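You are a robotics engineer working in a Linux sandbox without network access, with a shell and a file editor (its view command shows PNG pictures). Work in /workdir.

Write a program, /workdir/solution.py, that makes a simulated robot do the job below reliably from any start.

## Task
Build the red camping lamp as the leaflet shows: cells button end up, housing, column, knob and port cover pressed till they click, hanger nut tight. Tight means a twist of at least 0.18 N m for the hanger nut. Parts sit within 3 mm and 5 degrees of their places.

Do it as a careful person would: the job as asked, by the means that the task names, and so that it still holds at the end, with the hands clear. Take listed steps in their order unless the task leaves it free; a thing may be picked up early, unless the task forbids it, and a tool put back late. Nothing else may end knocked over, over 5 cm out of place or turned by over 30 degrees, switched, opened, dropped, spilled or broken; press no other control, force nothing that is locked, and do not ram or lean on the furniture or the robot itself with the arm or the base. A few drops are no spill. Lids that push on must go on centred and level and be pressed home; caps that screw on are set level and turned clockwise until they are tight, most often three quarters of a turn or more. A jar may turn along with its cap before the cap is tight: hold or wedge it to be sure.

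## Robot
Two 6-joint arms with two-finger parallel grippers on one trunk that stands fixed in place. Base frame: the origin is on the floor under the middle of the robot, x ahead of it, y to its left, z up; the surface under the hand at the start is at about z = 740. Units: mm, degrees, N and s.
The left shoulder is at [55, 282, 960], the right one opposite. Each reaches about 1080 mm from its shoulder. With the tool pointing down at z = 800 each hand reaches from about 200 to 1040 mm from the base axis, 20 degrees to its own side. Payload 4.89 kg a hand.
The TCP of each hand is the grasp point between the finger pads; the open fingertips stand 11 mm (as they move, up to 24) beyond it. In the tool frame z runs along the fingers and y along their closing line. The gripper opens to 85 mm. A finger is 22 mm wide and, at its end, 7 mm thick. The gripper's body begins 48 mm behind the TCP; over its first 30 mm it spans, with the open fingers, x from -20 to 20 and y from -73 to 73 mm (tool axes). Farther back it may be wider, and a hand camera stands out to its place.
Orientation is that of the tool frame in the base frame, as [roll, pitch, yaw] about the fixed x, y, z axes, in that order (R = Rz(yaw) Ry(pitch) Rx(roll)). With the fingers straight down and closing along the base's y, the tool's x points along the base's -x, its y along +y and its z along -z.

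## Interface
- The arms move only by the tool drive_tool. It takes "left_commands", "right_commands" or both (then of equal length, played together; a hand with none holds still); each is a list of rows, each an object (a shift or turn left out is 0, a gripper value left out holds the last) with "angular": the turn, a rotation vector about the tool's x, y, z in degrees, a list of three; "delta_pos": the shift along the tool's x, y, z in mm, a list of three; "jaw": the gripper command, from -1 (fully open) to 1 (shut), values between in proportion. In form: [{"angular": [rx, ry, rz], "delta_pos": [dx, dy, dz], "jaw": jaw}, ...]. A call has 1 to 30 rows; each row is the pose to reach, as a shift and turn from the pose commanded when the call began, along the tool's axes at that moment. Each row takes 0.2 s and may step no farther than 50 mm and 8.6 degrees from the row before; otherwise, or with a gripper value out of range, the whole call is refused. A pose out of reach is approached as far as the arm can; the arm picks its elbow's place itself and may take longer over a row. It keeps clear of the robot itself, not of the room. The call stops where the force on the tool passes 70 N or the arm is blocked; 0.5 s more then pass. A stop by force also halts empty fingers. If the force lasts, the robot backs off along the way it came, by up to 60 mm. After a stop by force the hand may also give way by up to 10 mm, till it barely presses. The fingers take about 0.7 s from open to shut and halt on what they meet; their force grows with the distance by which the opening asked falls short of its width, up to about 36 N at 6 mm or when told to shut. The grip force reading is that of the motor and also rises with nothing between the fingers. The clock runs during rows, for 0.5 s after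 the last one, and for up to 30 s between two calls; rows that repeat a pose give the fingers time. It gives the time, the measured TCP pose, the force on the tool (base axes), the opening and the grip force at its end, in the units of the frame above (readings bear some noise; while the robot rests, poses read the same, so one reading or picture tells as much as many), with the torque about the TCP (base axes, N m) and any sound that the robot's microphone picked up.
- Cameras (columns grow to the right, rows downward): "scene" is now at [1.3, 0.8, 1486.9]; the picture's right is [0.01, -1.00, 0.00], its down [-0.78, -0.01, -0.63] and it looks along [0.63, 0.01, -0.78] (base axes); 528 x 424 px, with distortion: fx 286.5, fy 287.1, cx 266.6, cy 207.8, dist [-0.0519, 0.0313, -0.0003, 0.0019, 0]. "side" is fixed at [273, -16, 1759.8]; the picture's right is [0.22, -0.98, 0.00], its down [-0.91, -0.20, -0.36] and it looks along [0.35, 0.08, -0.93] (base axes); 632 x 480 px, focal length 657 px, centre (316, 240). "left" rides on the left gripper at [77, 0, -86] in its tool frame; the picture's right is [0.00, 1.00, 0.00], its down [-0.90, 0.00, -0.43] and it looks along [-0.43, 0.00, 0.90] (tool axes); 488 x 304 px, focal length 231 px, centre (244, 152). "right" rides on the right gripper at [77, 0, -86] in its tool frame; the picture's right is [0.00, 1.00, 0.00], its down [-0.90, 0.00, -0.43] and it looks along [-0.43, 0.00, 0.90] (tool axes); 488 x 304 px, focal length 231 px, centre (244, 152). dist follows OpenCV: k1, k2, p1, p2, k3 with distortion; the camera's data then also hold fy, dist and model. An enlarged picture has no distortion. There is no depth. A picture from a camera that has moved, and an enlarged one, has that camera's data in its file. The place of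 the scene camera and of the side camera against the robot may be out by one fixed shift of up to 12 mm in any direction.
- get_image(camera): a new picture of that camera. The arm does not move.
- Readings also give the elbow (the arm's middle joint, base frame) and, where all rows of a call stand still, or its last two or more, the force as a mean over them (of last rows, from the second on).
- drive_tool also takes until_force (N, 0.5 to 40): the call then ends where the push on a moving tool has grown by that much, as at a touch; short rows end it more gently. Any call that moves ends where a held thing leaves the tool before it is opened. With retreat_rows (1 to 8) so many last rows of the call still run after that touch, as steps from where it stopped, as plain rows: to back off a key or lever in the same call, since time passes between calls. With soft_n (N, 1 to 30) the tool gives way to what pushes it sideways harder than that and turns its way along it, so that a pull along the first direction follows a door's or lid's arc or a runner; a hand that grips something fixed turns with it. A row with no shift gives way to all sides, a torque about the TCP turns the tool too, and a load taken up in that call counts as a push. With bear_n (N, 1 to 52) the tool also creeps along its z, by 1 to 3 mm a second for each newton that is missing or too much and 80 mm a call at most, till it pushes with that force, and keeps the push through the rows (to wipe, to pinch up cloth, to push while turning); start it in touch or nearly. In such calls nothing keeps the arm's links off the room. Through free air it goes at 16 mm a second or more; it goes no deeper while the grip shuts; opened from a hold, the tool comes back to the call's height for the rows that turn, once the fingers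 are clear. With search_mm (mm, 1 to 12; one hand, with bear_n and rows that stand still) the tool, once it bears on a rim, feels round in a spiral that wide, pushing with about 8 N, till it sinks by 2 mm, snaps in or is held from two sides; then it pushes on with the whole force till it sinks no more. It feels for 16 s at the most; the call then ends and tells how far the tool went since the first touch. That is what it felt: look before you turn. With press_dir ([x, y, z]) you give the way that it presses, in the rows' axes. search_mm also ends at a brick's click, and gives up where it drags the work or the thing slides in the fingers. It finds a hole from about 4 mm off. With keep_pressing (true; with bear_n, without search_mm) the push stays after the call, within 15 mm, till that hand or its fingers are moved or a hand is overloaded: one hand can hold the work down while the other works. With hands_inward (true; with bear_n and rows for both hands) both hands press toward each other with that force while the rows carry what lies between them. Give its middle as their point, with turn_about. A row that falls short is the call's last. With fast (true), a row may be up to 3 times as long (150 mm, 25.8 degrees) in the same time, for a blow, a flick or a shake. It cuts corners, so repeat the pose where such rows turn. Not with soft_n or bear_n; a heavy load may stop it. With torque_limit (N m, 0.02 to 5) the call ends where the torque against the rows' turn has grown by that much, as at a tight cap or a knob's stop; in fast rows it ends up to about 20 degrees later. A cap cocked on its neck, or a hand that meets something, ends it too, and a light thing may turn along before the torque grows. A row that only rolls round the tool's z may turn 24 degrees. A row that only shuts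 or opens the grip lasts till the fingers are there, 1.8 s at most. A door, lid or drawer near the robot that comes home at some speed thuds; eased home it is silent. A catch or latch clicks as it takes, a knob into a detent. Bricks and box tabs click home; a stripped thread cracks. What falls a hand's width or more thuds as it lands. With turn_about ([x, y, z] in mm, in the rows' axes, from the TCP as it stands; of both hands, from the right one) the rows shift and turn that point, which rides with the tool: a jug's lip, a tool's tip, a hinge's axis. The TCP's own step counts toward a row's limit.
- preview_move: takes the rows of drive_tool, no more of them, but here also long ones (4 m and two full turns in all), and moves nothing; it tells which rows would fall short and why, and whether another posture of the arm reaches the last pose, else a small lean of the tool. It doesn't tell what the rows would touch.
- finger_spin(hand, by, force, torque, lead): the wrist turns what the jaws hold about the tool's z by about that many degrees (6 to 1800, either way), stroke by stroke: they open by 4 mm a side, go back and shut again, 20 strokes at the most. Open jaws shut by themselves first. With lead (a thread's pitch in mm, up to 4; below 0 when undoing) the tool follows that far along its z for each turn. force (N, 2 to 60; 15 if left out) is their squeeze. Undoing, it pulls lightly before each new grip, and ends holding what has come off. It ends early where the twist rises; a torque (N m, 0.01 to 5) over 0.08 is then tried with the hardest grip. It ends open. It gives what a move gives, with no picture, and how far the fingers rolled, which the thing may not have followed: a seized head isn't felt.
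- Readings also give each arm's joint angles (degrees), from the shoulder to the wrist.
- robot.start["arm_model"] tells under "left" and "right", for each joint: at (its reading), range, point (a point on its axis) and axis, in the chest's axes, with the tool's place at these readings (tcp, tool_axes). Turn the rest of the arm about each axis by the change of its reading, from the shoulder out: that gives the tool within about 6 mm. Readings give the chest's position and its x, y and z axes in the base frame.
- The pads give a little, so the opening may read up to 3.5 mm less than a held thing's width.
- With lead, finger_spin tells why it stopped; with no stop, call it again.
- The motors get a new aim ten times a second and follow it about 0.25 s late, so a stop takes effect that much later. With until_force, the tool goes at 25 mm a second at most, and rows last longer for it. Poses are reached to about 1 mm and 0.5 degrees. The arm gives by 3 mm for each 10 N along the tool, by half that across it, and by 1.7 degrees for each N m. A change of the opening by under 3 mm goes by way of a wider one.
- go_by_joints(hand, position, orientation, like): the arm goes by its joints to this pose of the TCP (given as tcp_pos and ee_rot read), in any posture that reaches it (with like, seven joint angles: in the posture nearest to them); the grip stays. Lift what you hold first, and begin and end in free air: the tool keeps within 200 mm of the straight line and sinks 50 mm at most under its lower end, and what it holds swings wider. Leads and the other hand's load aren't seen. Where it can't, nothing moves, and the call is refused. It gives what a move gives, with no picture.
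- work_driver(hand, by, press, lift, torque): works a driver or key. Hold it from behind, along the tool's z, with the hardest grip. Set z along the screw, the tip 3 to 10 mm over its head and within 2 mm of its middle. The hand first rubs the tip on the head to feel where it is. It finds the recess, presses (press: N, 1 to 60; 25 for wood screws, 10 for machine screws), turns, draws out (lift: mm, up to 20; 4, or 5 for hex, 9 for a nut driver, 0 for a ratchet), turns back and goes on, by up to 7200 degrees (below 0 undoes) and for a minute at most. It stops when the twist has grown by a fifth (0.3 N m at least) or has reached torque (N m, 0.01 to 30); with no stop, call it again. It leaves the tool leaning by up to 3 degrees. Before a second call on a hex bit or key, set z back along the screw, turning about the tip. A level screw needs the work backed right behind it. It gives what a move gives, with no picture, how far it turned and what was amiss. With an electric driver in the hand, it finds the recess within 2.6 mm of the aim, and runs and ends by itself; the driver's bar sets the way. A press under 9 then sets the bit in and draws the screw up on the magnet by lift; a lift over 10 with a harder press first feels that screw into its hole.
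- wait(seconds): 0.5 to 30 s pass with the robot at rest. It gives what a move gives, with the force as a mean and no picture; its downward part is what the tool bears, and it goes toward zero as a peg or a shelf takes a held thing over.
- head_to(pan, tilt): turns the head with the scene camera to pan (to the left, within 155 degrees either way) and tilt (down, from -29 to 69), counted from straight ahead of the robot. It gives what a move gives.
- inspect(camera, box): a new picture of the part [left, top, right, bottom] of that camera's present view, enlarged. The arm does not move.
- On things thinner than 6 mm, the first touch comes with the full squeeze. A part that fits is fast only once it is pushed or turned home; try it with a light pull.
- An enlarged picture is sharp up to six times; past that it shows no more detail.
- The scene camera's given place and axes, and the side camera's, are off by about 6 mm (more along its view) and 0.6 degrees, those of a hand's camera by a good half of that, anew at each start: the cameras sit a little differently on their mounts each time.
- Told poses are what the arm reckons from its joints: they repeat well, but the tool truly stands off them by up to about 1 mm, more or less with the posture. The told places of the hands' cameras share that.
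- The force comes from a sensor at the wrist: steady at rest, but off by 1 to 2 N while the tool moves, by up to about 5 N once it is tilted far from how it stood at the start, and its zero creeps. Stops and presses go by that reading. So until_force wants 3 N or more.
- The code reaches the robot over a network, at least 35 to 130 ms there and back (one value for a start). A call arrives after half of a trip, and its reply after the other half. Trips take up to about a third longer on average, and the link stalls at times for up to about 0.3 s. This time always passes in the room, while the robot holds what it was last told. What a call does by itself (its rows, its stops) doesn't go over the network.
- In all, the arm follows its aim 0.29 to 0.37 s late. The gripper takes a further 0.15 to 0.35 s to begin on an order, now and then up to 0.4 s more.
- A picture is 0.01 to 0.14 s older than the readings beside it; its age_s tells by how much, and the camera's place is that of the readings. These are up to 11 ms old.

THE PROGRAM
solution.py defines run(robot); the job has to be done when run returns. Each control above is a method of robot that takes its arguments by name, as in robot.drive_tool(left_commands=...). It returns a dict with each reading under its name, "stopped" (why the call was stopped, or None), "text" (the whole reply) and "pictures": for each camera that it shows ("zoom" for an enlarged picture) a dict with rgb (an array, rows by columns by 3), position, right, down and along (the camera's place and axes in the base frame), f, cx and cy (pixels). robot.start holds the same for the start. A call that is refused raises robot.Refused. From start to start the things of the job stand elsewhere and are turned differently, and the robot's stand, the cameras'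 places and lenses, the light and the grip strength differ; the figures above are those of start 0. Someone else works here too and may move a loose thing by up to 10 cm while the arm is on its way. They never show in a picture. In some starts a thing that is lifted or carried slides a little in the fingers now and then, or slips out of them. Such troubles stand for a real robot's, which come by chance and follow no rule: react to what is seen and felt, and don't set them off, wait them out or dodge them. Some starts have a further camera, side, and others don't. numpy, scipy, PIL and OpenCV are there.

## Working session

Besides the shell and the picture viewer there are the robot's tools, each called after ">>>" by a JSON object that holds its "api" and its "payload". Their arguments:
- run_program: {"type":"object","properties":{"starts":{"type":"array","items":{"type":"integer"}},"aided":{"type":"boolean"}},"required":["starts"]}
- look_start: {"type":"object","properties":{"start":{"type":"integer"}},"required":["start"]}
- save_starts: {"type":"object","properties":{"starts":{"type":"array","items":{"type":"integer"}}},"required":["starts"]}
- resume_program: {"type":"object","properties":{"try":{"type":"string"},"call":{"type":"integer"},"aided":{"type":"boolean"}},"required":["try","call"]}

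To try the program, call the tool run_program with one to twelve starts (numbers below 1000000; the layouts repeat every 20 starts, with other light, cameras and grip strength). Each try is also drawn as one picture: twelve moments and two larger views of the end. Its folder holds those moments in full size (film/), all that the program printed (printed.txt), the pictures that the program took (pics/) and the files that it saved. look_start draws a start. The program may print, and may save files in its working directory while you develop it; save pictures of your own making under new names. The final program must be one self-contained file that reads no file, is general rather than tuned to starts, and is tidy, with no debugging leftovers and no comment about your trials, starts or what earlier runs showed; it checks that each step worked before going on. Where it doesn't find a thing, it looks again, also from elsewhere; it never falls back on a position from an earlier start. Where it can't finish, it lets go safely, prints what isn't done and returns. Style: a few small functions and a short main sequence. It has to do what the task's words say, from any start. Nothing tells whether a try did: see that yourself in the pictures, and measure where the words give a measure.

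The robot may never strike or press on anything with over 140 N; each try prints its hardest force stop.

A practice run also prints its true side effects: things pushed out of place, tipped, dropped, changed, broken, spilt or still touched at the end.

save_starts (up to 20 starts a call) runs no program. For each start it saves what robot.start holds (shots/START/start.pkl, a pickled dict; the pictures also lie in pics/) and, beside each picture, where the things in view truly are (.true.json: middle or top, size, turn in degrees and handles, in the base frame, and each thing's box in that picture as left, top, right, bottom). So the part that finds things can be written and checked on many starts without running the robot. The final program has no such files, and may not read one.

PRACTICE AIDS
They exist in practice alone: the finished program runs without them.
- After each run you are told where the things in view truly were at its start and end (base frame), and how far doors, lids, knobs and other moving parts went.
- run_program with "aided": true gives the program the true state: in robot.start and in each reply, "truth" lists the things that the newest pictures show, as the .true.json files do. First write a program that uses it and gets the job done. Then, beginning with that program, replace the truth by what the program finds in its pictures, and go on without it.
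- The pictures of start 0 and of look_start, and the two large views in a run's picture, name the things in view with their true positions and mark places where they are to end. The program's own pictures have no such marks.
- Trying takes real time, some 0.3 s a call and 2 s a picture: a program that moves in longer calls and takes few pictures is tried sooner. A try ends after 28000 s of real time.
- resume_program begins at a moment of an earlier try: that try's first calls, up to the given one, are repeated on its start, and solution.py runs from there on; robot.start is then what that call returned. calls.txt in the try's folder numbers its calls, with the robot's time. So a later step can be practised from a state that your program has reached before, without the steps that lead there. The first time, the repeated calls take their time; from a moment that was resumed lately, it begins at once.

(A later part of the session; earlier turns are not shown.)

```bash
cd /workdir && cat src/a_geo.py src/b_parts.py src/d_hand.py
```

```text
"""Builds the camping lamp. Lengths are in mm, angles in degrees, poses are 4 x 4 matrices."""
from collections import namedtuple
from contextlib import suppress
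from dataclasses import dataclass, field
from functools import cached_property, lru_cache, partial
from itertools import product

import cv2
import numpy as np
from numpy.linalg import inv, norm
from scipy.spatial import ConvexHull
from scipy.spatial.transform import Rotation

TABLE = 740.0


class Failed(Exception):
    """A step did not work."""


# ---------------------------------------------------------------- poses and shapes

def pose(shift=(0, 0, 0), turn=(0, 0, 0)):
    matrix = np.eye(4)
    matrix[:3, :3] = Rotation.from_rotvec(turn, degrees=True).as_matrix()
    matrix[:3, 3] = shift
    return matrix


def level(shift, yaw=0.0):
    return pose(shift, (0, 0, yaw))


def yaws(step, span=360):
    return [level((0, 0, 0), yaw) for yaw in range(0, span, step)]


def top_down(place, yaw=0.0):
    """The pose of a tool that points straight down."""
    return level(place, yaw) @ pose(turn=(0, 180, 0))


def raised(frame, by):
    return pose((0, 0, by)) @ frame


def apply(frame, points):
    return np.asarray(points, float) @ frame[:3, :3].T + frame[:3, 3]


def turn_of(frame):
    return Rotation.from_matrix(frame[:3, :3]).as_rotvec(degrees=True)


def apart(first, second):
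    """The distance and the angle between two poses."""
    change = inv(first) @ second
    return np.array([norm(change[:3, 3]), norm(turn_of(change))])


def heading(vector):
    return np.degrees(np.arctan2(vector[1], vector[0]))


def circle(radius, z, x=0.0, y=0.0, corners=40):
    angles = np.arange(corners) * 2 * np.pi / corners
    return np.c_[x + radius * np.cos(angles), y + radius * np.sin(angles), np.full(corners, z)]


def oblong(width, depth, z, x=0.0, y=0.0, rounding=0.0):
    points = []
    for quarter, (sx, sy) in enumerate([(1, 1), (-1, 1), (-1, -1), (1, -1)]):
        for angle in (quarter + np.linspace(0, 1, 5 if rounding else 1)) * np.pi / 2:
            points.append([x + sx * (width / 2 - rounding) + rounding * np.cos(angle),
                           y + sy * (depth / 2 - rounding) + rounding * np.sin(angle), z])
    return np.array(points)


def cylinder(radius, bottom, top, top_radius=None, **place):
    return circle(radius, bottom, **place), circle(top_radius or radius, top, **place)


def block(width, depth, bottom, top, **place):
    return oblong(width, depth, bottom, **place), oblong(width, depth, top, **place)


def upright(outline):
    """Stands a level outline up in the x-z plane: y becomes z and z becomes -y."""
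    return apply(pose(turn=(90, 0, 0)), outline)


class Shape:
    """Convex solids, each between two outlines, and further outlines that show on them."""

    def __init__(self, solids, marks=()):
        self.solids, self.marks = list(solids), list(marks)
        self.corners = np.vstack([np.vstack(solid) for solid in self.solids])
        self.size = np.ptp(self.corners, axis=0).max()
        self.planes = [np.unique(ConvexHull(np.vstack(solid)).equations.round(4), axis=0)
                       for solid in self.solids]

    @cached_property
    def points(self):
        """Points along all edges of the solids."""
        lines = [(line, np.roll(line, -1, 0)) for solid in self.solids for line in solid] + self.solids
        return np.vstack([np.linspace(start, end, int(norm(end - start, axis=1).max() / 6) + 2).reshape(-1, 3)
                          for start, end in lines])

    def joined(self, other, at):
        return Shape(self.solids + [[apply(at, line) for line in solid] for solid in other.solids],
                     self.marks + [apply(at, line) for line in other.marks])

    def distance(self, points):
        """How far each point lies outside the shape, at the least."""
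        return np.min([(points @ p[:, :3].T + p[:, 3]).max(1) for p in self.planes], axis=0)

    def hides(self, points, eye, margin=-0.15):
        """Which points lie behind or inside the shape, seen from the eye."""
        hidden = np.zeros(len(points), bool)
        for planes in self.planes:
            rate = (eye - points) @ planes[:, :3].T + 1e-9
            meets = (margin - points @ planes[:, :3].T - planes[:, 3]) / rate
            enters, leaves = np.where(rate < 0, meets, 0), np.where(rate > 0, meets, 1)
            hidden |= enters.max(1).clip(0) < leaves.min(1)
        return hidden

    def edges(self, eye, step):
        """Points on the edges that the eye sees, and the edges' directions there."""
        lines = [line for solid in self.solids for line in solid] + self.marks
        starts, ends = list(lines), [np.roll(line, -1, 0) for line in lines]
        for low, high in self.solids:
            facing = (np.cross(np.roll(low, -1, 0) - low, high - low) * (eye - low)).sum(1) > 0
            border = facing != np.roll(facing, 1)
            starts.append(low[border])
            ends.append(high[border])
        starts = np.vstack(starts)
        spans = np.vstack(ends) - starts
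        lengths = norm(spans, axis=1)
        total = np.r_[0, lengths.cumsum()]
        along = np.arange(step / 2, total[-1], step)
        index = np.searchsorted(total, along) - 1
        ways = spans[index] / lengths[index, None]
        points = starts[index] + ways * (along - total[index])[:, None]
        seen = ~self.hides(points, eye)
        return points[seen], ways[seen]


def crowding(shape, at, others, room=15.0):
    """A cost for coming nearer to the others (shapes with poses) than this; infinite where they touch."""
    cost = 0.0
    corners = apply(at, shape.corners)
    for other, frame in others:
        box = apply(frame, other.corners)
        if max((box.min(0) - corners.max(0)).max(), (corners.min(0) - box.max(0)).max()) < room:
            gap = min(room, other.distance(apply(inv(frame) @ at, shape.points)).min(),
                      shape.distance(apply(inv(at) @ frame, other.points)).min())
            cost += (room / gap - 1) if gap > 1 else np.inf
    return cost


def best(rated):
    """Of pairs of a rating and a value, the one with the highest rating."""
    return max(rated, key=lambda pair: pair[0])


def cheapest(options, cost):
    """The option with the least cost, or None if all costs are infinite."""
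    return best([(-np.inf, None)] + [(-cost(option), option) for option in options])[1]

# ---------------------------------------------------------------- the things on the table
# Each shape has its origin under its middle and z up, as it stands in the finished lamp.

AXIS = -18.0
ROUND = 15
THREAD, PITCH, TIGHT = 5.7, 1.0, 0.18  # the nut's way down, the way for each turn, and the twist in N m
LEAFLET = Shape([(oblong(420, 193, 0), oblong(420, 4, 265))])
CELL_STAND = Shape([block(200, 50, 0, 21)])
COLUMN_STAND = Shape([block(50, 50, 0, 15)])
BASE = Shape([block(120, 86, 3, 25, rounding=7), cylinder(2.9, 25, 35, x=40, y=-20, corners=16)],
             [circle(33.5, 32, AXIS), circle(9.65, 25, AXIS - 12.5, 7), circle(9.65, 25, AXIS + 12.5, 7),
              oblong(30.7, 2.6, 25, AXIS, -14.4), oblong(12.7, 5.15, 25, 40, 20)])
CELL = Shape([cylinder(9.15, 0.5, 64.3)], [circle(7.3, 65), circle(3.7, 65.5)])
BOARD = Shape([block(30, 1.8, 0, 56), block(14, 9.8, 39, 53)],
              [upright(oblong(8, 10, 2.9, -7, 28)), upright(oblong(7, 6, 2.9, 6.5, 28))]
              + [upright(oblong(2.4, 7.4, 0.95, x, 4)) for x in np.arange(-11, 12, 4.4)])
COVER = Shape([block(11.8, 4.4, 0, 7.5), block(18, 12, 7.8, 16, rounding=2.6)],
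              [oblong(16, 10, 17, rounding=1.6)])
KNOB = Shape([cylinder(10.5, 0, 14.5)], [circle(9, 16), circle(3.2, 0)])
HOUSING = Shape([cylinder(29, 0, 65)], [circle(27.6, 65)])
COLUMN = Shape([cylinder(5.9, 0, 9), cylinder(8.95, 9, 84.2), cylinder(2.9, 84.2, 104.5, corners=16)],
               [circle(8.2, 85)])
RING = Shape([cylinder(18, 0, 12)], [circle(9.75, 0), circle(9.75, 12)])
CONE = Shape([cylinder(21, 0, 8), cylinder(21, 8, 19, 12.5)], [circle(9.8, 0), circle(9.8, 19)])
DIFFUSER = Shape([cylinder(26, 0, 74)], [circle(23.4, 0), circle(23.4, 74)])
HOOD = Shape([cylinder(29, 0, 8), cylinder(29, 8, 12, 10)], [circle(4.6, 0), circle(3.7, 12)])
NUT = Shape([cylinder(14.05, 0, 12, corners=12), [upright(line) for line in cylinder(12, -3, 3, y=25.5)]],
            [upright(circle(8, side, y=25.5)) for side in (-3, 3)])

# Blueness, greenness and brightness, as logarithms against the table's.
COLOURS = {"dark": (-0.15, -0.02, -1.1), "pale": (-0.2, -0.01, -0.05), "green": (0.05, 0.4, -0.3),
           "blue": (0.55, -0.03, -0.4), "red": (-1.2, -0.45, -0.9), "yellow": (-1.3, 0.4, 0.1),
           "brown": (-1.0, 0.03, -0.5)}
PALE, WARM = 1, (4, 5, 6)

# How a thing may rest: its turn from upright, and how high over the table.
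STANDS, OVERTURNED, LIES = ((0, 0, 0), 0), ((180, 0, 0), 0), ((90, 0, 0), 0)
ON_END, IN_STAND, FRONT_UP, FRONT_DOWN = ((0, 90, 0), 0), ((0, 0, 0), 7), ((-84, 0, 0), 0), ((84, 0, 0), 0)


@dataclass(eq=False)
class Thing:
    name: str
    shape: Shape
    colours: tuple
    symmetry: int  # the least turn about its z after which it looks the same
    rests: tuple  # the likeliest first
    at: np.ndarray = field(default=None, init=False)

    @property
    def corners(self):
        return apply(self.at, self.shape.corners)

    @property
    def middle(self):
        return (self.corners.min(0) + self.corners.max(0)) / 2

    def ways_to_rest(self):
        """For each rest, its odds and its poses at all yaws, with the middle over the origin."""
        for turn, height in self.rests:
            corners = apply(pose(turn=turn), self.shape.corners)
            low, high = corners.min(0), corners.max(0)
            rest = pose((*-(low + high)[:2] / 2, TABLE + height - min(0, low[2])), turn)
            odds = 1.3 if (turn, height) == self.rests[0] else 1
            yield odds, [at @ rest for at in yaws(15, self.symmetry if abs(rest[2, 2]) > 0.9 else 360)]


@dataclass(eq=False)
class Part(Thing):
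    seat: tuple  # where its origin belongs on the base
    entry: float  # how far over its seat it first meets the lamp
    grip: float  # how far over its origin the fingertips hold it for mounting
    clicks: bool = False
    touched: bool = False

    @property
    def turns(self):
        """The turns about its z in which it can be gripped and mounted."""
        return yaws(ROUND if self.shape is NUT else self.symmetry)


def parts_in_order():
    """The parts in the order of the leaflet."""
    tumbles = (STANDS, OVERTURNED, LIES)
    return [
        Part("first cell", CELL, ("green",), ROUND, tumbles, (AXIS - 12.5, 7, 5.5), 19.5, 48),
        Part("second cell", CELL, ("green",), ROUND, tumbles, (AXIS + 12.5, 7, 5.5), 19.5, 48),
        Part("board", BOARD, ("blue",), 360, (FRONT_UP, FRONT_DOWN), (AXIS, -14.4, 9.5), 15.5, 40),
        Part("port cover", COVER, ("pale", "dark"), 180, (*tumbles, ON_END), (40, 20, 19), 6, 10, clicks=True),
        Part("knob", KNOB, ("yellow",), ROUND, tumbles, (40, -20, 26), 10, 8, clicks=True),
        Part("housing", HOUSING, ("red",), ROUND, tumbles, (AXIS, 0, 26.3), 48, 42, clicks=True),
        Part("column", COLUMN, ("pale",), ROUND, (IN_STAND, STANDS, LIES), (AXIS, 0, 77.3), 9, 58, clicks=True),
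        Part("ring", RING, ("dark",), ROUND, (STANDS, LIES), (AXIS, 0, 86.2), 96, 4),
        Part("cone", CONE, ("pale", "dark"), ROUND, (STANDS, OVERTURNED), (AXIS, 0, 98.2), 84, 2),
        Part("diffuser", DIFFUSER, ("pale", "dark"), ROUND, (STANDS, LIES), (AXIS, 0, 86.2), 96, 52),
        Part("hood", HOOD, ("red",), ROUND, (STANDS, OVERTURNED), (AXIS, 0, 161), 21, 2),
        Part("nut", NUT, ("dark",), 180, (STANDS, LIES, ON_END), (AXIS, 0, 178.8), 4, 3),
    ]

# ---------------------------------------------------------------- the hands

CLEARANCE = 9.0  # by how much the open fingers are wider than a part
CAMERA = pose((77, 0, -86), (0, -25.57, 0)) @ pose(turn=(0, 0, 90))


def tip(opening):
    """How far the fingertips stand beyond the TCP."""
    return np.sqrt(57.5 ** 2 - (opening / 2 - 5.65) ** 2) - 33.65


def pads(opening):
    outline = np.vstack([oblong(22, 37.4, 0, rounding=5)[:10], oblong(22, 37.4, 0)[2:]])
    faces = [(-opening / 2 - 6.7, -opening / 2 - 0.1), (opening / 2 + 0.1, opening / 2 + 6.7)]
    return Shape([[upright(outline + [0, tip(opening) - 18.7, face]) for face in pair] for pair in faces])


@lru_cache(None)
def fingers(opening):
    """The pads with what carries them."""
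    backs = [block(15, 8, -50, tip(opening) - 5, y=side * (opening / 2 + 10)) for side in (-1, 1)]
    links = [block(36, 36, -60, tip(opening) - 38, y=side * (opening / 2 + 18)) for side in (-1, 1)]
    return Shape(pads(opening).solids + backs + links)


@lru_cache(None)
def gripper(opening):
    """The whole hand, with its camera and the wrist."""
    return Shape(fingers(opening).solids + [block(40, 146, -78, -48), block(152, 76, -150, -70, x=19),
                                            cylinder(48, -300, -150, corners=12)])


def axes_of(picture):
    frame = pose(picture["position"])
    frame[:3, :3] = Rotation.from_matrix(np.c_[picture["right"], picture["down"], picture["along"]]).as_matrix()
    return frame


def between(start, end, step):
    """Poses from after the start to the end, at most so many mm and 8 degrees apart."""
    change = inv(start) @ end
    shift, turn = change[:3, 3], turn_of(change)
    count = int(max(norm(shift) / step, norm(turn) / 8)) + 1
    return [start @ pose(shift * k / count, turn * k / count) for k in range(1, count + 1)]


def jaw_for(opening):
    return float(np.clip(1 - (opening + 0.3) / 42.6, -1, 1)) if opening else 1.0


class Hand:
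    def __init__(self, robot, name):
        self.robot, self.name = robot, name
        self.side = 1 if name == "left" else -1
        self.shoulder = np.add(robot.start["chest position"], robot.start["arm_model"][name]["point"][0])
        self.home = top_down((400, 450 * self.side, 1000))
        self.mount = CAMERA
        self.part = self.hold = self.width = None
        self.read(robot.start, top_down((0, 0, 0)))

    def read(self, reply, aim):
        """Takes in the readings. Their angles are coarse, so the aim's turn counts where they agree."""
        self.reply = reply
        self.tool = pose(reply[self.name + "_tcp_pos"])
        self.tool[:3, :3] = Rotation.from_euler("xyz", reply[self.name + "_ee_rot"], degrees=True).as_matrix()
        if norm(turn_of(inv(aim) @ self.tool)) < 0.8:
            self.tool[:3, :3] = aim[:3, :3]
        self.opening = reply[self.name + "_opening"]
        self.force = np.array(reply[self.name + "_wrist_force"])
        self.twist = abs(reply[self.name + "_moment"][2])
        return reply

    @property
    def held(self):
        """The pose of the part in the hand."""
        return self.tool @ self.hold

    @property
    def bulk(self):
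        """The shape of the hand with what it holds."""
        shape = gripper(round(self.opening))
        return shape.joined(self.part.shape, self.hold) if self.part else shape

    @property
    def roll(self):
        return self.posture(self.tool)[2]

    def posture(self, tool):
        """For a pose of the tool: the arm's stretch, the sine of the wrist's bend and the last joint's angle."""
        wrist = apply(tool, (0, 0, -242)) - self.shoulder
        heading = np.arctan2(wrist[1], wrist[0]) + self.side * np.arcsin(min(1, 133 / norm(wrist[:2])))
        across = np.array([-np.sin(heading), np.cos(heading), 0])
        link = np.cross(tool[:3, 2], across)
        stretch = norm(wrist + self.side * 133 * across - 100 * link / norm(link))
        return stretch, norm(link), np.degrees(np.arctan2(link @ tool[:3, 1], -link @ tool[:3, 0]))

    def reaches(self, tool):
        stretch, bend, roll = self.posture(tool)
        return 220 < stretch < 805 and bend > 0.4 and abs(roll) < 170

    def effort(self, tool):
        """A cost for the turn of the last joint to this pose; infinite where it is out of reach."""
        roll = self.posture(tool)[2]
        return abs(roll) / 150 + abs(roll - self.roll) / 300 if self.reaches(tool) else np.inf

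    def swing(self, start, end):
        """Poses from the start to the end, along which the last joint turns evenly."""
        first, last = self.posture(start)[2], self.posture(end)[2]
        count = int(max(norm(end[:3, 3] - start[:3, 3]) / 44, abs(last - first) / 6.5,
                        norm(end[:3, 2] - start[:3, 2]) * 13)) + 1
        path = [start]
        for share in np.arange(1, count + 1) / count:
            mixed = start + share * (end - start)
            lean = Rotation.align_vectors([mixed[:3, 2]], [path[-1][:3, 2]])[0]
            tool = pose(mixed[:3, 3])
            tool[:3, :3] = lean.as_matrix() @ path[-1][:3, :3]
            path.append(tool @ level((0, 0, 0), first + share * (last - first) - self.posture(tool)[2]))
        return path[1:]

    def drive(self, rows, aim=None, **options):
        try:
            reply = self.robot.drive_tool(**{self.name + "_commands": rows}, **options)
        except self.robot.Refused as refusal:
            raise Failed(refusal) from None
        self.read(reply, self.tool if aim is None else aim)
        if self.part and self.opening < self.width - 5:
            part, self.part = self.part, None
            raise Failed(f"the {part.name} slipped out")
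        return reply

    def move(self, *goals, step=45, opening=None, **options):
        """Goes through these poses in straight lines. Only a limit among the options may stop it."""
        path = [self.tool]
        for goal in goals:
            path += between(path[-1], goal, step)
        path = path[1:] + [path[-1]]
        jaw = {} if opening is None else {"jaw": jaw_for(opening)}
        origin = self.tool
        for first in range(0, len(path), 20):
            changes = [inv(origin) @ goal for goal in path[first:first + 20]]
            rows = [{"delta_pos": list(change[:3, 3]), "angular": list(turn_of(change)), **jaw} for change in changes]
            origin = origin @ changes[-1]
            if self.drive(rows, origin, **options)["stopped"]:
                if options:
                    return
                raise Failed(self.reply["stopped"])

    def feel(self, goal):
        """Goes slowly to the goal or to a touch."""
        self.move(goal, step=4, until_force=4)

    def press(self, force, **options):
        """Pushes along the fingers. Tells whether something clicked."""
        return "snap" in self.drive([{}] * 6, bear_n=force, **options)["text"]

    def spin(self, angle):
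        """Turns the last joint alone."""
        self.drive([{"angular": [0, 0, turned]} for turned in np.linspace(0, angle, int(abs(angle) / 23) + 2)])

    def set_opening(self, opening):
        self.drive([{"jaw": jaw_for(opening)}])

    def take(self, part, at, width):
        """Shuts the fingers on the part at this pose."""
        self.set_opening(0)
        if not width - 4 < self.opening < width + 2:
            self.set_opening(width + CLEARANCE)
            raise Failed(f"the fingers missed the {part.name}")
        self.part, self.hold, self.width = part, inv(self.tool) @ at, width
        part.touched = True

    def let_go(self, height, width=0):
        """Opens the fingers a little over their hold or this width, and lifts their tips to this height."""
        self.part, slack = None, max(0, self.force[2]) / 2  # a push leaves the aim deeper than the tool
        self.set_opening(max(self.opening, width) + CLEARANCE)
        lowest = apply(self.tool, pads(self.opening).corners)[:, 2].min()
        self.move(raised(self.tool, max(0, height - lowest) + slack), step=20)

    def picture(self, box):
        """An enlarged picture from the hand's camera, in which the fingers and their load are in the way."""
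        picture = self.robot.inspect(camera=self.name, box=[int(side) for side in box])["pictures"]["zoom"]
        self.tool[:3, :3] = axes_of(picture)[:3, :3] @ CAMERA[:3, :3].T
        load = [(self.part.shape, self.held)] if self.part else []
        return View(picture, self.tool @ self.mount, [(fingers(round(self.opening, 1)), self.tool.copy())] + load)

    def look(self, points, margin, blockers=()):
        """A picture of these points and a margin round them."""
        local = apply(inv(self.tool @ self.mount), points)
        pixels = local[:, :2] / local[:, 2:].clip(20) * 231 + [244, 152]
        border = 231 * margin / local[:, 2].clip(20).min()
        view = self.picture([*(pixels.min(0) - border).clip(0, [448, 264]),
                             *(pixels.max(0) + border).clip(40, [488, 304])])
        view.blockers += blockers
        return view

    def calibrate(self):
        """Finds how the camera truly sits on the hand, from the open fingers in its picture."""
        shape = pads(self.opening)
        view = self.look(apply(self.tool, shape.corners), 7)
        view.blockers.clear()
        change = coarse_fit(view, shape, self.tool, view.camera, grid(range(-7, 8), range(-7, 8), range(-6, 7, 2)), 0.5)
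        seen, share, _ = fit(view, shape, self.tool, view.camera, (4, 4, 4, 0.3, 0.3, 0.3), change)
        if share < 0.5:
            raise Failed(f"the {self.name} camera doesn't see its fingers")
        self.mount = inv(seen) @ view.camera
```

```bash
cd /workdir && cat src/c_see.py src/e_bench.py
```

```text
# ---------------------------------------------------------------- measuring in pictures

class View:
    """A picture, the pose of its camera, and the shapes (with poses) that stand in its way."""

    def __init__(self, picture, camera, blockers=()):
        self.camera, self.blockers, self.clear = camera, list(blockers), None
        self.rgb = picture["rgb"].astype(np.float32)
        self.smooth = cv2.GaussianBlur(self.rgb, (0, 0), 0.8)
        self.size = np.array(self.rgb.shape[1::-1])
        self.focal, self.centre = picture["f"], np.array([picture["cx"], picture["cy"]]) - 0.5

    def project(self, points, frame=np.eye(4)):
        local = apply(inv(self.camera) @ frame, points)
        return local[..., :2] / local[..., 2:].clip(1) * self.focal + self.centre

    def scale(self, point):
        """Pixels for each mm at this point."""
        return self.focal / apply(inv(self.camera), point)[2]

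    def on_level(self, pixels, height):
        """The points at this height that show in these pixels."""
        eye, rays = self.camera[:3, 3], (pixels - self.centre) / self.focal @ self.camera[:3, :2].T + self.camera[:3, 2]
        return eye + rays * (height - eye[2]) / rays[..., 2:]

    def covered(self, groups, at=np.eye(4), margin=0):
        """The mask of the pixels that these groups of points enclose."""
        mask = np.zeros(self.size[::-1], np.uint8)
        for points in groups:
            outline = cv2.convexHull((self.project(points, at).clip(-9e3, 9e3) * 8).astype(np.int32))
            cv2.fillConvexPoly(mask, outline, 1, shift=3)
            if margin:
                cv2.polylines(mask, [outline], True, 1, round(2 * margin), shift=3)
        return mask

    def silhouette(self, shape, at, margin=0):
        return self.covered(map(np.vstack, shape.solids), at, margin)

    def table_points(self):
        bare = cv2.erode((self.colours < 0).astype(np.uint8), np.ones((13, 13)))
        return self.on_level(4 * np.argwhere(bare[::4, ::4])[:, ::-1], TABLE)

    def begin_search(self, table):
        """Clears the pixels between these points of the table, except for the blockers'."""
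        ahead = table[apply(inv(self.camera), table)[:, 2] > 100]
        self.clear = self.covered([ahead] if len(ahead) else [])
        for blocker in self.blockers:
            self.block(*blocker)

    def block(self, shape, at):
        self.clear &= ~self.silhouette(shape, at, 3)

    @cached_property
    def colours(self):
        """For each pixel the index of its colour, or -1 for the table and the pale fringes of warm colours."""
        red, green, blue = np.log(self.smooth + 4).transpose(2, 0, 1)
        tones = np.dstack([blue - red, green - (red + blue) / 2, green])
        table = (np.abs(tones - (0.21, 0.02, 5.0)) < (0.14, 0.05, 0.6)).all(2)
        usual = np.median(tones[table], axis=0) if table.any() else np.array([0.2, 0.02, 5.0])
        table &= (np.abs(tones - usual) < (0.06, 0.04, 0.5)).all(2)
        blurred = cv2.blur(np.dstack([(tones - usual) * table[..., None], table]).astype(np.float32), (41, 41))
        tones -= usual + blurred[..., :3] / (blurred[..., 3:] + 0.02)
        plain = ((tones > (-0.07, -0.06, -0.36)) & (tones < (0.12, 0.06, 0.2))).all(2)
        misfit = [(((tones - tone) * (1, 2.5, 0.6)) ** 2).sum(2) for tone in COLOURS.values()]
        index = np.argmin(misfit, axis=0)
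        warm = cv2.dilate(np.isin(index, WARM).astype(np.uint8), np.ones((5, 5))) > 0
        return np.where(plain | warm & (index == PALE), -1, index)

    def showing(self, colours):
        wanted = np.array([name in colours for name in COLOURS] + [False], np.uint8)
        return wanted[self.colours] & self.clear

    def edges(self, shape, at):
        """The shape's edge points that show in the picture, their pixels and the normals there."""
        eye = self.camera[:3, 3]
        step = 4 / self.scale(apply(at, shape.corners.mean(0)))
        points, ways = shape.edges(apply(inv(at), eye), step)
        pixels = self.project(points, at)
        seen = ((pixels > 4) & (pixels < self.size - 5)).all(1)
        for blocker, frame in self.blockers:
            seen &= ~blocker.hides(apply(inv(frame) @ at, points), apply(inv(frame), eye), 0.4)
        normals = (self.project(points + 0.1 * ways, at) - pixels)[:, ::-1] * [1, -1]
        normals /= norm(normals, axis=1, keepdims=True) + 1e-9
        return points[seen], pixels[seen], normals[seen]

    def find_edges(self, pixels, normals, reach):
        """How far along each normal the picture has an edge, and how strong that is."""
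        offsets = np.arange(-reach - 2, reach + 2.1, 0.5)
        lines = pixels[:, None] + offsets[:, None] * normals[:, None]
        aside = (normals[:, ::-1] * [1.5, -1.5])[:, None]
        profile = sum(sampled(self.smooth, lines + side * aside) for side in (-1, 0, 1)) / 3
        slope = norm(profile[:, 4:] - profile[:, :-4], axis=2) / 2
        before, here, after, offsets = slope[:, :-2], slope[:, 1:-1], slope[:, 2:], offsets[3:-3]
        merit = ((here >= before) & (here > after)) * np.sqrt(here) * np.exp(-(offsets / reach) ** 2)
        best = np.arange(len(pixels)), merit.argmax(1)
        bend = np.minimum(before - 2 * here + after, -1e-6)
        return (offsets + 0.25 * (before - after) / bend)[best], here[best] * (merit[best] > 0)


def sampled(image, pixels):
    return cv2.remap(image, pixels.astype(np.float32), None, cv2.INTER_LINEAR,
                     borderMode=cv2.BORDER_REPLICATE)


def varied(at, pivot, change):
    """The pose after a shift and turn along the pivot frame's axes."""
    return pivot @ pose(change[:3], change[3:]) @ inv(pivot) @ at


def grid(x=(0,), y=(0,), z=(0,), rx=(0,), ry=(0,), rz=(0,)):
    """All changes of a pose that are made of these shifts and turns."""
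    return np.array(list(product(x, y, z, rx, ry, rz)), float)


def coarse_fit(view, shape, at, pivot, changes, blur):
    """Of these changes of the pose, the one that lays the shape's edges best on the picture's."""
    points, _, normals = view.edges(shape, at)
    if len(points) < 10:
        return np.zeros(6)
    points, normals = (part[::len(part) // 150 + 1] for part in (points, normals))
    sigma = max(1.0, blur * view.scale(apply(at, points.mean(0))))
    image = cv2.GaussianBlur(view.rgb, (0, 0), sigma)
    turns = Rotation.from_rotvec(changes[:, 3:], degrees=True).as_matrix()
    pixels = view.project(apply(inv(pivot) @ at, points) @ turns.transpose(0, 2, 1) + changes[:, None, :3], pivot)
    slope = norm(sampled(image, pixels + sigma * normals) - sampled(image, pixels - sigma * normals), axis=2)
    return changes[np.minimum(slope, 30).sum(1).argmax()]


Fit = namedtuple("Fit", "at share merit")


def fit(view, shape, at, pivot, spread, change=None, reaches=(1.5, 1.0, 0.6, 0.4, 0.3)):
    """Lays the shape's edges on the picture's. The spread tells how far the pose may be off,
    along and about the pivot's axes. Gives the pose, the share of edge points that were found,
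    and by how many those outnumber the others."""
    spread = np.maximum(spread, 1e-3)
    change = np.zeros(6) if change is None else change.copy()
    for reach in reaches:
        now = varied(at, pivot, change)
        points, pixels, normals = view.edges(shape, now)
        if len(points) < 10:
            return Fit(at, 0.0, -np.inf)
        scale = view.scale(apply(now, points.mean(0)))
        found, strength = view.find_edges(pixels, normals, max(2, round(reach * scale)))
        rates = np.array([((view.project(points, varied(at, pivot, change + 0.01 * axis)) - pixels)
                           * normals).sum(1) / 0.01 for axis in np.eye(6)]).T
        trust = np.clip((strength - 2) / 8, 0, 1) * min(1, 30 / len(points)) / (0.3 + 0.03 * scale) ** 2
        step = np.zeros(6)
        for _ in range(6):
            weights = trust / (1 + ((found - rates @ step) / max(0.6, reach * scale / 3)) ** 2)
            prior = 1 / (spread ** 2 + ((change + step) / 3) ** 2)
            step = np.linalg.solve(rates.T @ (rates * weights[:, None]) + np.diag(prior),
                                   rates.T @ (found * weights) - prior * change)
        change += step
    met = (np.abs(found - rates @ step) < max(1.0, 0.25 * scale)) & (strength > 2.5)
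    return Fit(varied(at, pivot, change), met.mean(), (2 * met - 1).sum())


# ---------------------------------------------------------------- finding things

def matches(view, thing):
    """For each patch of the thing's colours and each way it may rest: the rest's odds and a pose."""
    mask = cv2.morphologyEx(view.showing(thing.colours), cv2.MORPH_CLOSE, np.ones((5, 5)))
    for outline in cv2.findContours(mask, cv2.RETR_EXTERNAL, cv2.CHAIN_APPROX_SIMPLE)[0]:
        if cv2.contourArea(outline) < 20:
            continue
        patch = cv2.drawContours(np.zeros_like(mask), [outline], 0, 1, -1) & view.clear
        for odds, poses in thing.ways_to_rest():
            overlap, at = best(covering(view, thing.shape, at, patch) for at in poses)
            if overlap > 0.3:
                yield odds, at


def covering(view, shape, at, patch):
    """Slides the shape over the table till it covers the patch. Gives their overlap and the pose."""
    def middle(mask):
        moments = cv2.moments(mask, True)
        return view.on_level(np.array([moments["m10"], moments["m01"]]) / max(1, moments["m00"]), height)

    height = TABLE + min(30, np.ptp(apply(at, shape.corners)[:, 2]) / 2)
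    aim = middle(patch)
    at = pose((*aim[:2], 0)) @ at
    for _ in range(4):
        mask = view.silhouette(shape, at) & view.clear
        overlap = cv2.countNonZero(mask & patch) / max(1, cv2.countNonZero(mask | patch))
        shift = aim - middle(mask)
        if overlap < 0.1 or norm(shift) < 1.5:
            break
        at = pose(shift) @ at
    return overlap, at


def likeness(views, masks, shape, at):
    """How well the masks fill the shape's silhouettes and stay out of a band round them, up to 1.
    Being hidden, or in few views, counts a little against it."""
    counts = [(0, 40, 0, 0, 40)]
    for view, mask in zip(views, masks):
        whole = view.silhouette(shape, at)
        if cv2.countNonZero(whole):
            band = view.silhouette(shape, at, 6 * view.scale(at[:3, 3])) & view.clear & ~whole
            counts.append([cv2.countNonZero(part) for part in (whole & mask, whole & view.clear, whole, band & mask, band)])
    filled, shown, whole, spilt, band = np.sum(counts, axis=0)
    return filled / (0.8 * shown + 0.2 * whole + 0.5 * whole / max(1, len(counts) - 1)) - spilt / band


def climb(rate, shape, at):
    """Slides and turns the shape on the table while its rating grows. Gives the rating and the pose."""
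    score, step = rate(at), shape.size / 6
    while step > 1:
        pivot = pose(apply(at, shape.corners).mean(0))
        changes = np.diag([step, step, 0, 0, 0, 150 * step / shape.size])[[0, 1, 5]]
        rival, moved = best((rate(moved), moved) for moved in (varied(at, pivot, c) for c in (*changes, *-changes)))
        score, at, step = (rival, moved, step) if rival > score else (score, at, step / 2)
    return score, at


def find(views, thing):
    """The pose in which the thing fits its colours in all views best, or None."""
    rate = partial(likeness, views, [view.showing(thing.colours) for view in views], thing.shape)
    guesses = sorted((match for view in views for match in matches(view, thing)),
                     key=lambda match: -match[0] * rate(match[1]))
    climbed = [(odds, *climb(rate, thing.shape, at)) for odds, at in guesses[:4]]
    score, at = best([(0.2, None)] + [(odds * score, at) for odds, score, at in climbed])
    return at


def settle(view, shape, at, reach, yaw):
    """Fits a shape that rests on the table within so many mm and degrees of this pose."""
    pivot = pose(apply(at, shape.corners).mean(0))
    step = max(0.7, reach / 10)
    shifts = np.arange(-reach, reach + 0.1, step)
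    change = coarse_fit(view, shape, at, pivot, grid(shifts, shifts, rz=np.linspace(-yaw, yaw, 5)), 0.6 * step)
    return fit(view, shape, at, pivot, (reach, reach, 0.2, 0, 0, yaw), change, (2 * step, step, 0.6, 0.4, 0.3))


def recognise(view, thing):
    """Of all ways in which the thing may rest near its expected place, the one that fits best."""
    place = pose((*thing.middle[:2], 0))
    fits = [(odds, settle(view, thing.shape, place @ at, 8, 6 * (len(poses) > 1)))
            for odds, poses in thing.ways_to_rest() for at in poses]
    return best((odds * found.merit, found) for odds, found in fits)[1]

# ---------------------------------------------------------------- the table

class Bench:
    """The two hands, and what is known of the things on the table."""

    def __init__(self, robot):
        self.hands = Hand(robot, "left"), Hand(robot, "right")
        self.leaflet = Thing("leaflet", LEAFLET, ("pale", "dark", "red"), 180, (STANDS,))
        self.lamp = Thing("base", BASE, ("dark",), 360, (STANDS,))
        self.parts = parts_in_order()
        # In the order of the search: what is large or plain in colour comes first.
        self.things = [self.leaflet, self.lamp, Thing("cell stand", CELL_STAND, ("brown",), 180, (STANDS,)),
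                       *sorted(self.parts, key=lambda part: (part.shape is CONE or part.shape is COVER, -part.shape.size)),
                       Thing("column stand", COLUMN_STAND, ("brown",), 90, (STANDS,))]

    def other(self, hand):
        return self.hands[hand is self.hands[0]]

    def holder(self, part):
        return next((hand for hand in self.hands if hand.part is part), None)

    def obstacles(self, *but):
        return [(thing.shape, thing.at) for thing in self.things
                if thing.at is not None and thing not in but and not self.holder(thing)]

    def overhead(self, hand, tool, shape):
        """The tool's pose when lifted over all but the leaflet, and drawn in as far as the reach requires."""
        top = max([TABLE + 110] + [apply(at, other.corners)[:, 2].max() for other, at in self.obstacles(self.leaflet)])
        tool = raised(tool, max(0, top + 25 - apply(tool, shape.corners)[:, 2].min()))
        inward = (hand.shoulder - tool[:3, 3]) * [1, 1, 0]
        poses = [pose(inward * pull / norm(inward)) @ tool for pull in range(0, 200, 20)]
        return next(filter(hand.reaches, poses), tool)

    def travel(self, hand, goal, opening=None):
        """Goes up, across and down to the goal, well clear of everything."""
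        shape, other = hand.bulk, self.other(hand)
        obstacles = self.obstacles() + [(other.bulk, other.tool)]
        start, end = self.overhead(hand, hand.tool, shape), self.overhead(hand, goal, shape)
        detours = [top_down((x, y * hand.side, max(start[2, 3], end[2, 3]))) for x, y in ((480, 150), (600, 400))]
        routes = [hand.swing(start, end)] + [hand.swing(start, via) + hand.swing(via, end) for via in detours]
        route = cheapest(routes, lambda route: sum(
            0.05 + crowding(shape, tool, obstacles, 22) if hand.reaches(tool) else np.inf for tool in route))
        if route is None:
            raise Failed(f"the {hand.name} hand finds no free way")
        hand.move(start, *route, goal, opening=opening)

    def park(self, hand):
        if apart(hand.tool, hand.home)[0] > 20:
            self.travel(hand, hand.home)

    def visit(self, hand, goal, opening=None):
        """Travels to the goal with the other hand out of the way."""
        self.park(self.other(hand))
        self.travel(hand, goal, opening)

    def sweep(self, yaw):
        """Pictures of the whole table from high up."""
        views = []
        for hand in self.hands:
            for x, y in ((470, 400), (620, 400), (760, 400), (760, 130), (620, 130), (470, 130)):
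                station = top_down((x, y * hand.side, 1040), yaw)
                if hand.reaches(station):
                    self.visit(hand, station, None if hand.part else 85)
                    views.append(hand.picture((50, 0, 438, 242)))
        return views

    def survey(self, *wanted):
        """Finds the things on the table, looking from other sides while a wanted one is missing."""
        views = []
        for yaw in (0, 110, -110):
            views += self.sweep(yaw)
            table = np.vstack([view.table_points() for view in views])
            for view in views:
                view.begin_search(table)
            for thing in self.things:
                if not self.holder(thing):
                    self.spot(views, thing)
            missing = [thing.name for thing in wanted if thing.at is None]
            if not missing:
                return
        raise Failed("not found: " + ", ".join(missing))

    def spot(self, views, thing):
        """Finds the thing, and keeps others from being sought in its place."""
        thing.at = find(views, thing)
        if thing.at is not None:
            for view in views:
                view.block(thing.shape, thing.at)

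    def examine(self, hand, thing):
        """Finds from close by how the thing rests."""
        found = recognise(hand.look(thing.corners, 14, self.obstacles(thing)), thing)
        if found.share < 0.55:
            raise Failed(f"the {thing.name} is not where it was")
        thing.at = cheapest([found.at @ turn for turn in yaws(thing.symmetry)], lambda at: apart(at, thing.at)[1])

    def add(self, part):
        """Takes the part as a piece of the lamp."""
        self.things.remove(part)
        self.lamp.shape = self.lamp.shape.joined(part.shape, inv(self.lamp.at) @ part.at)
        self.lamp.colours += part.colours
```

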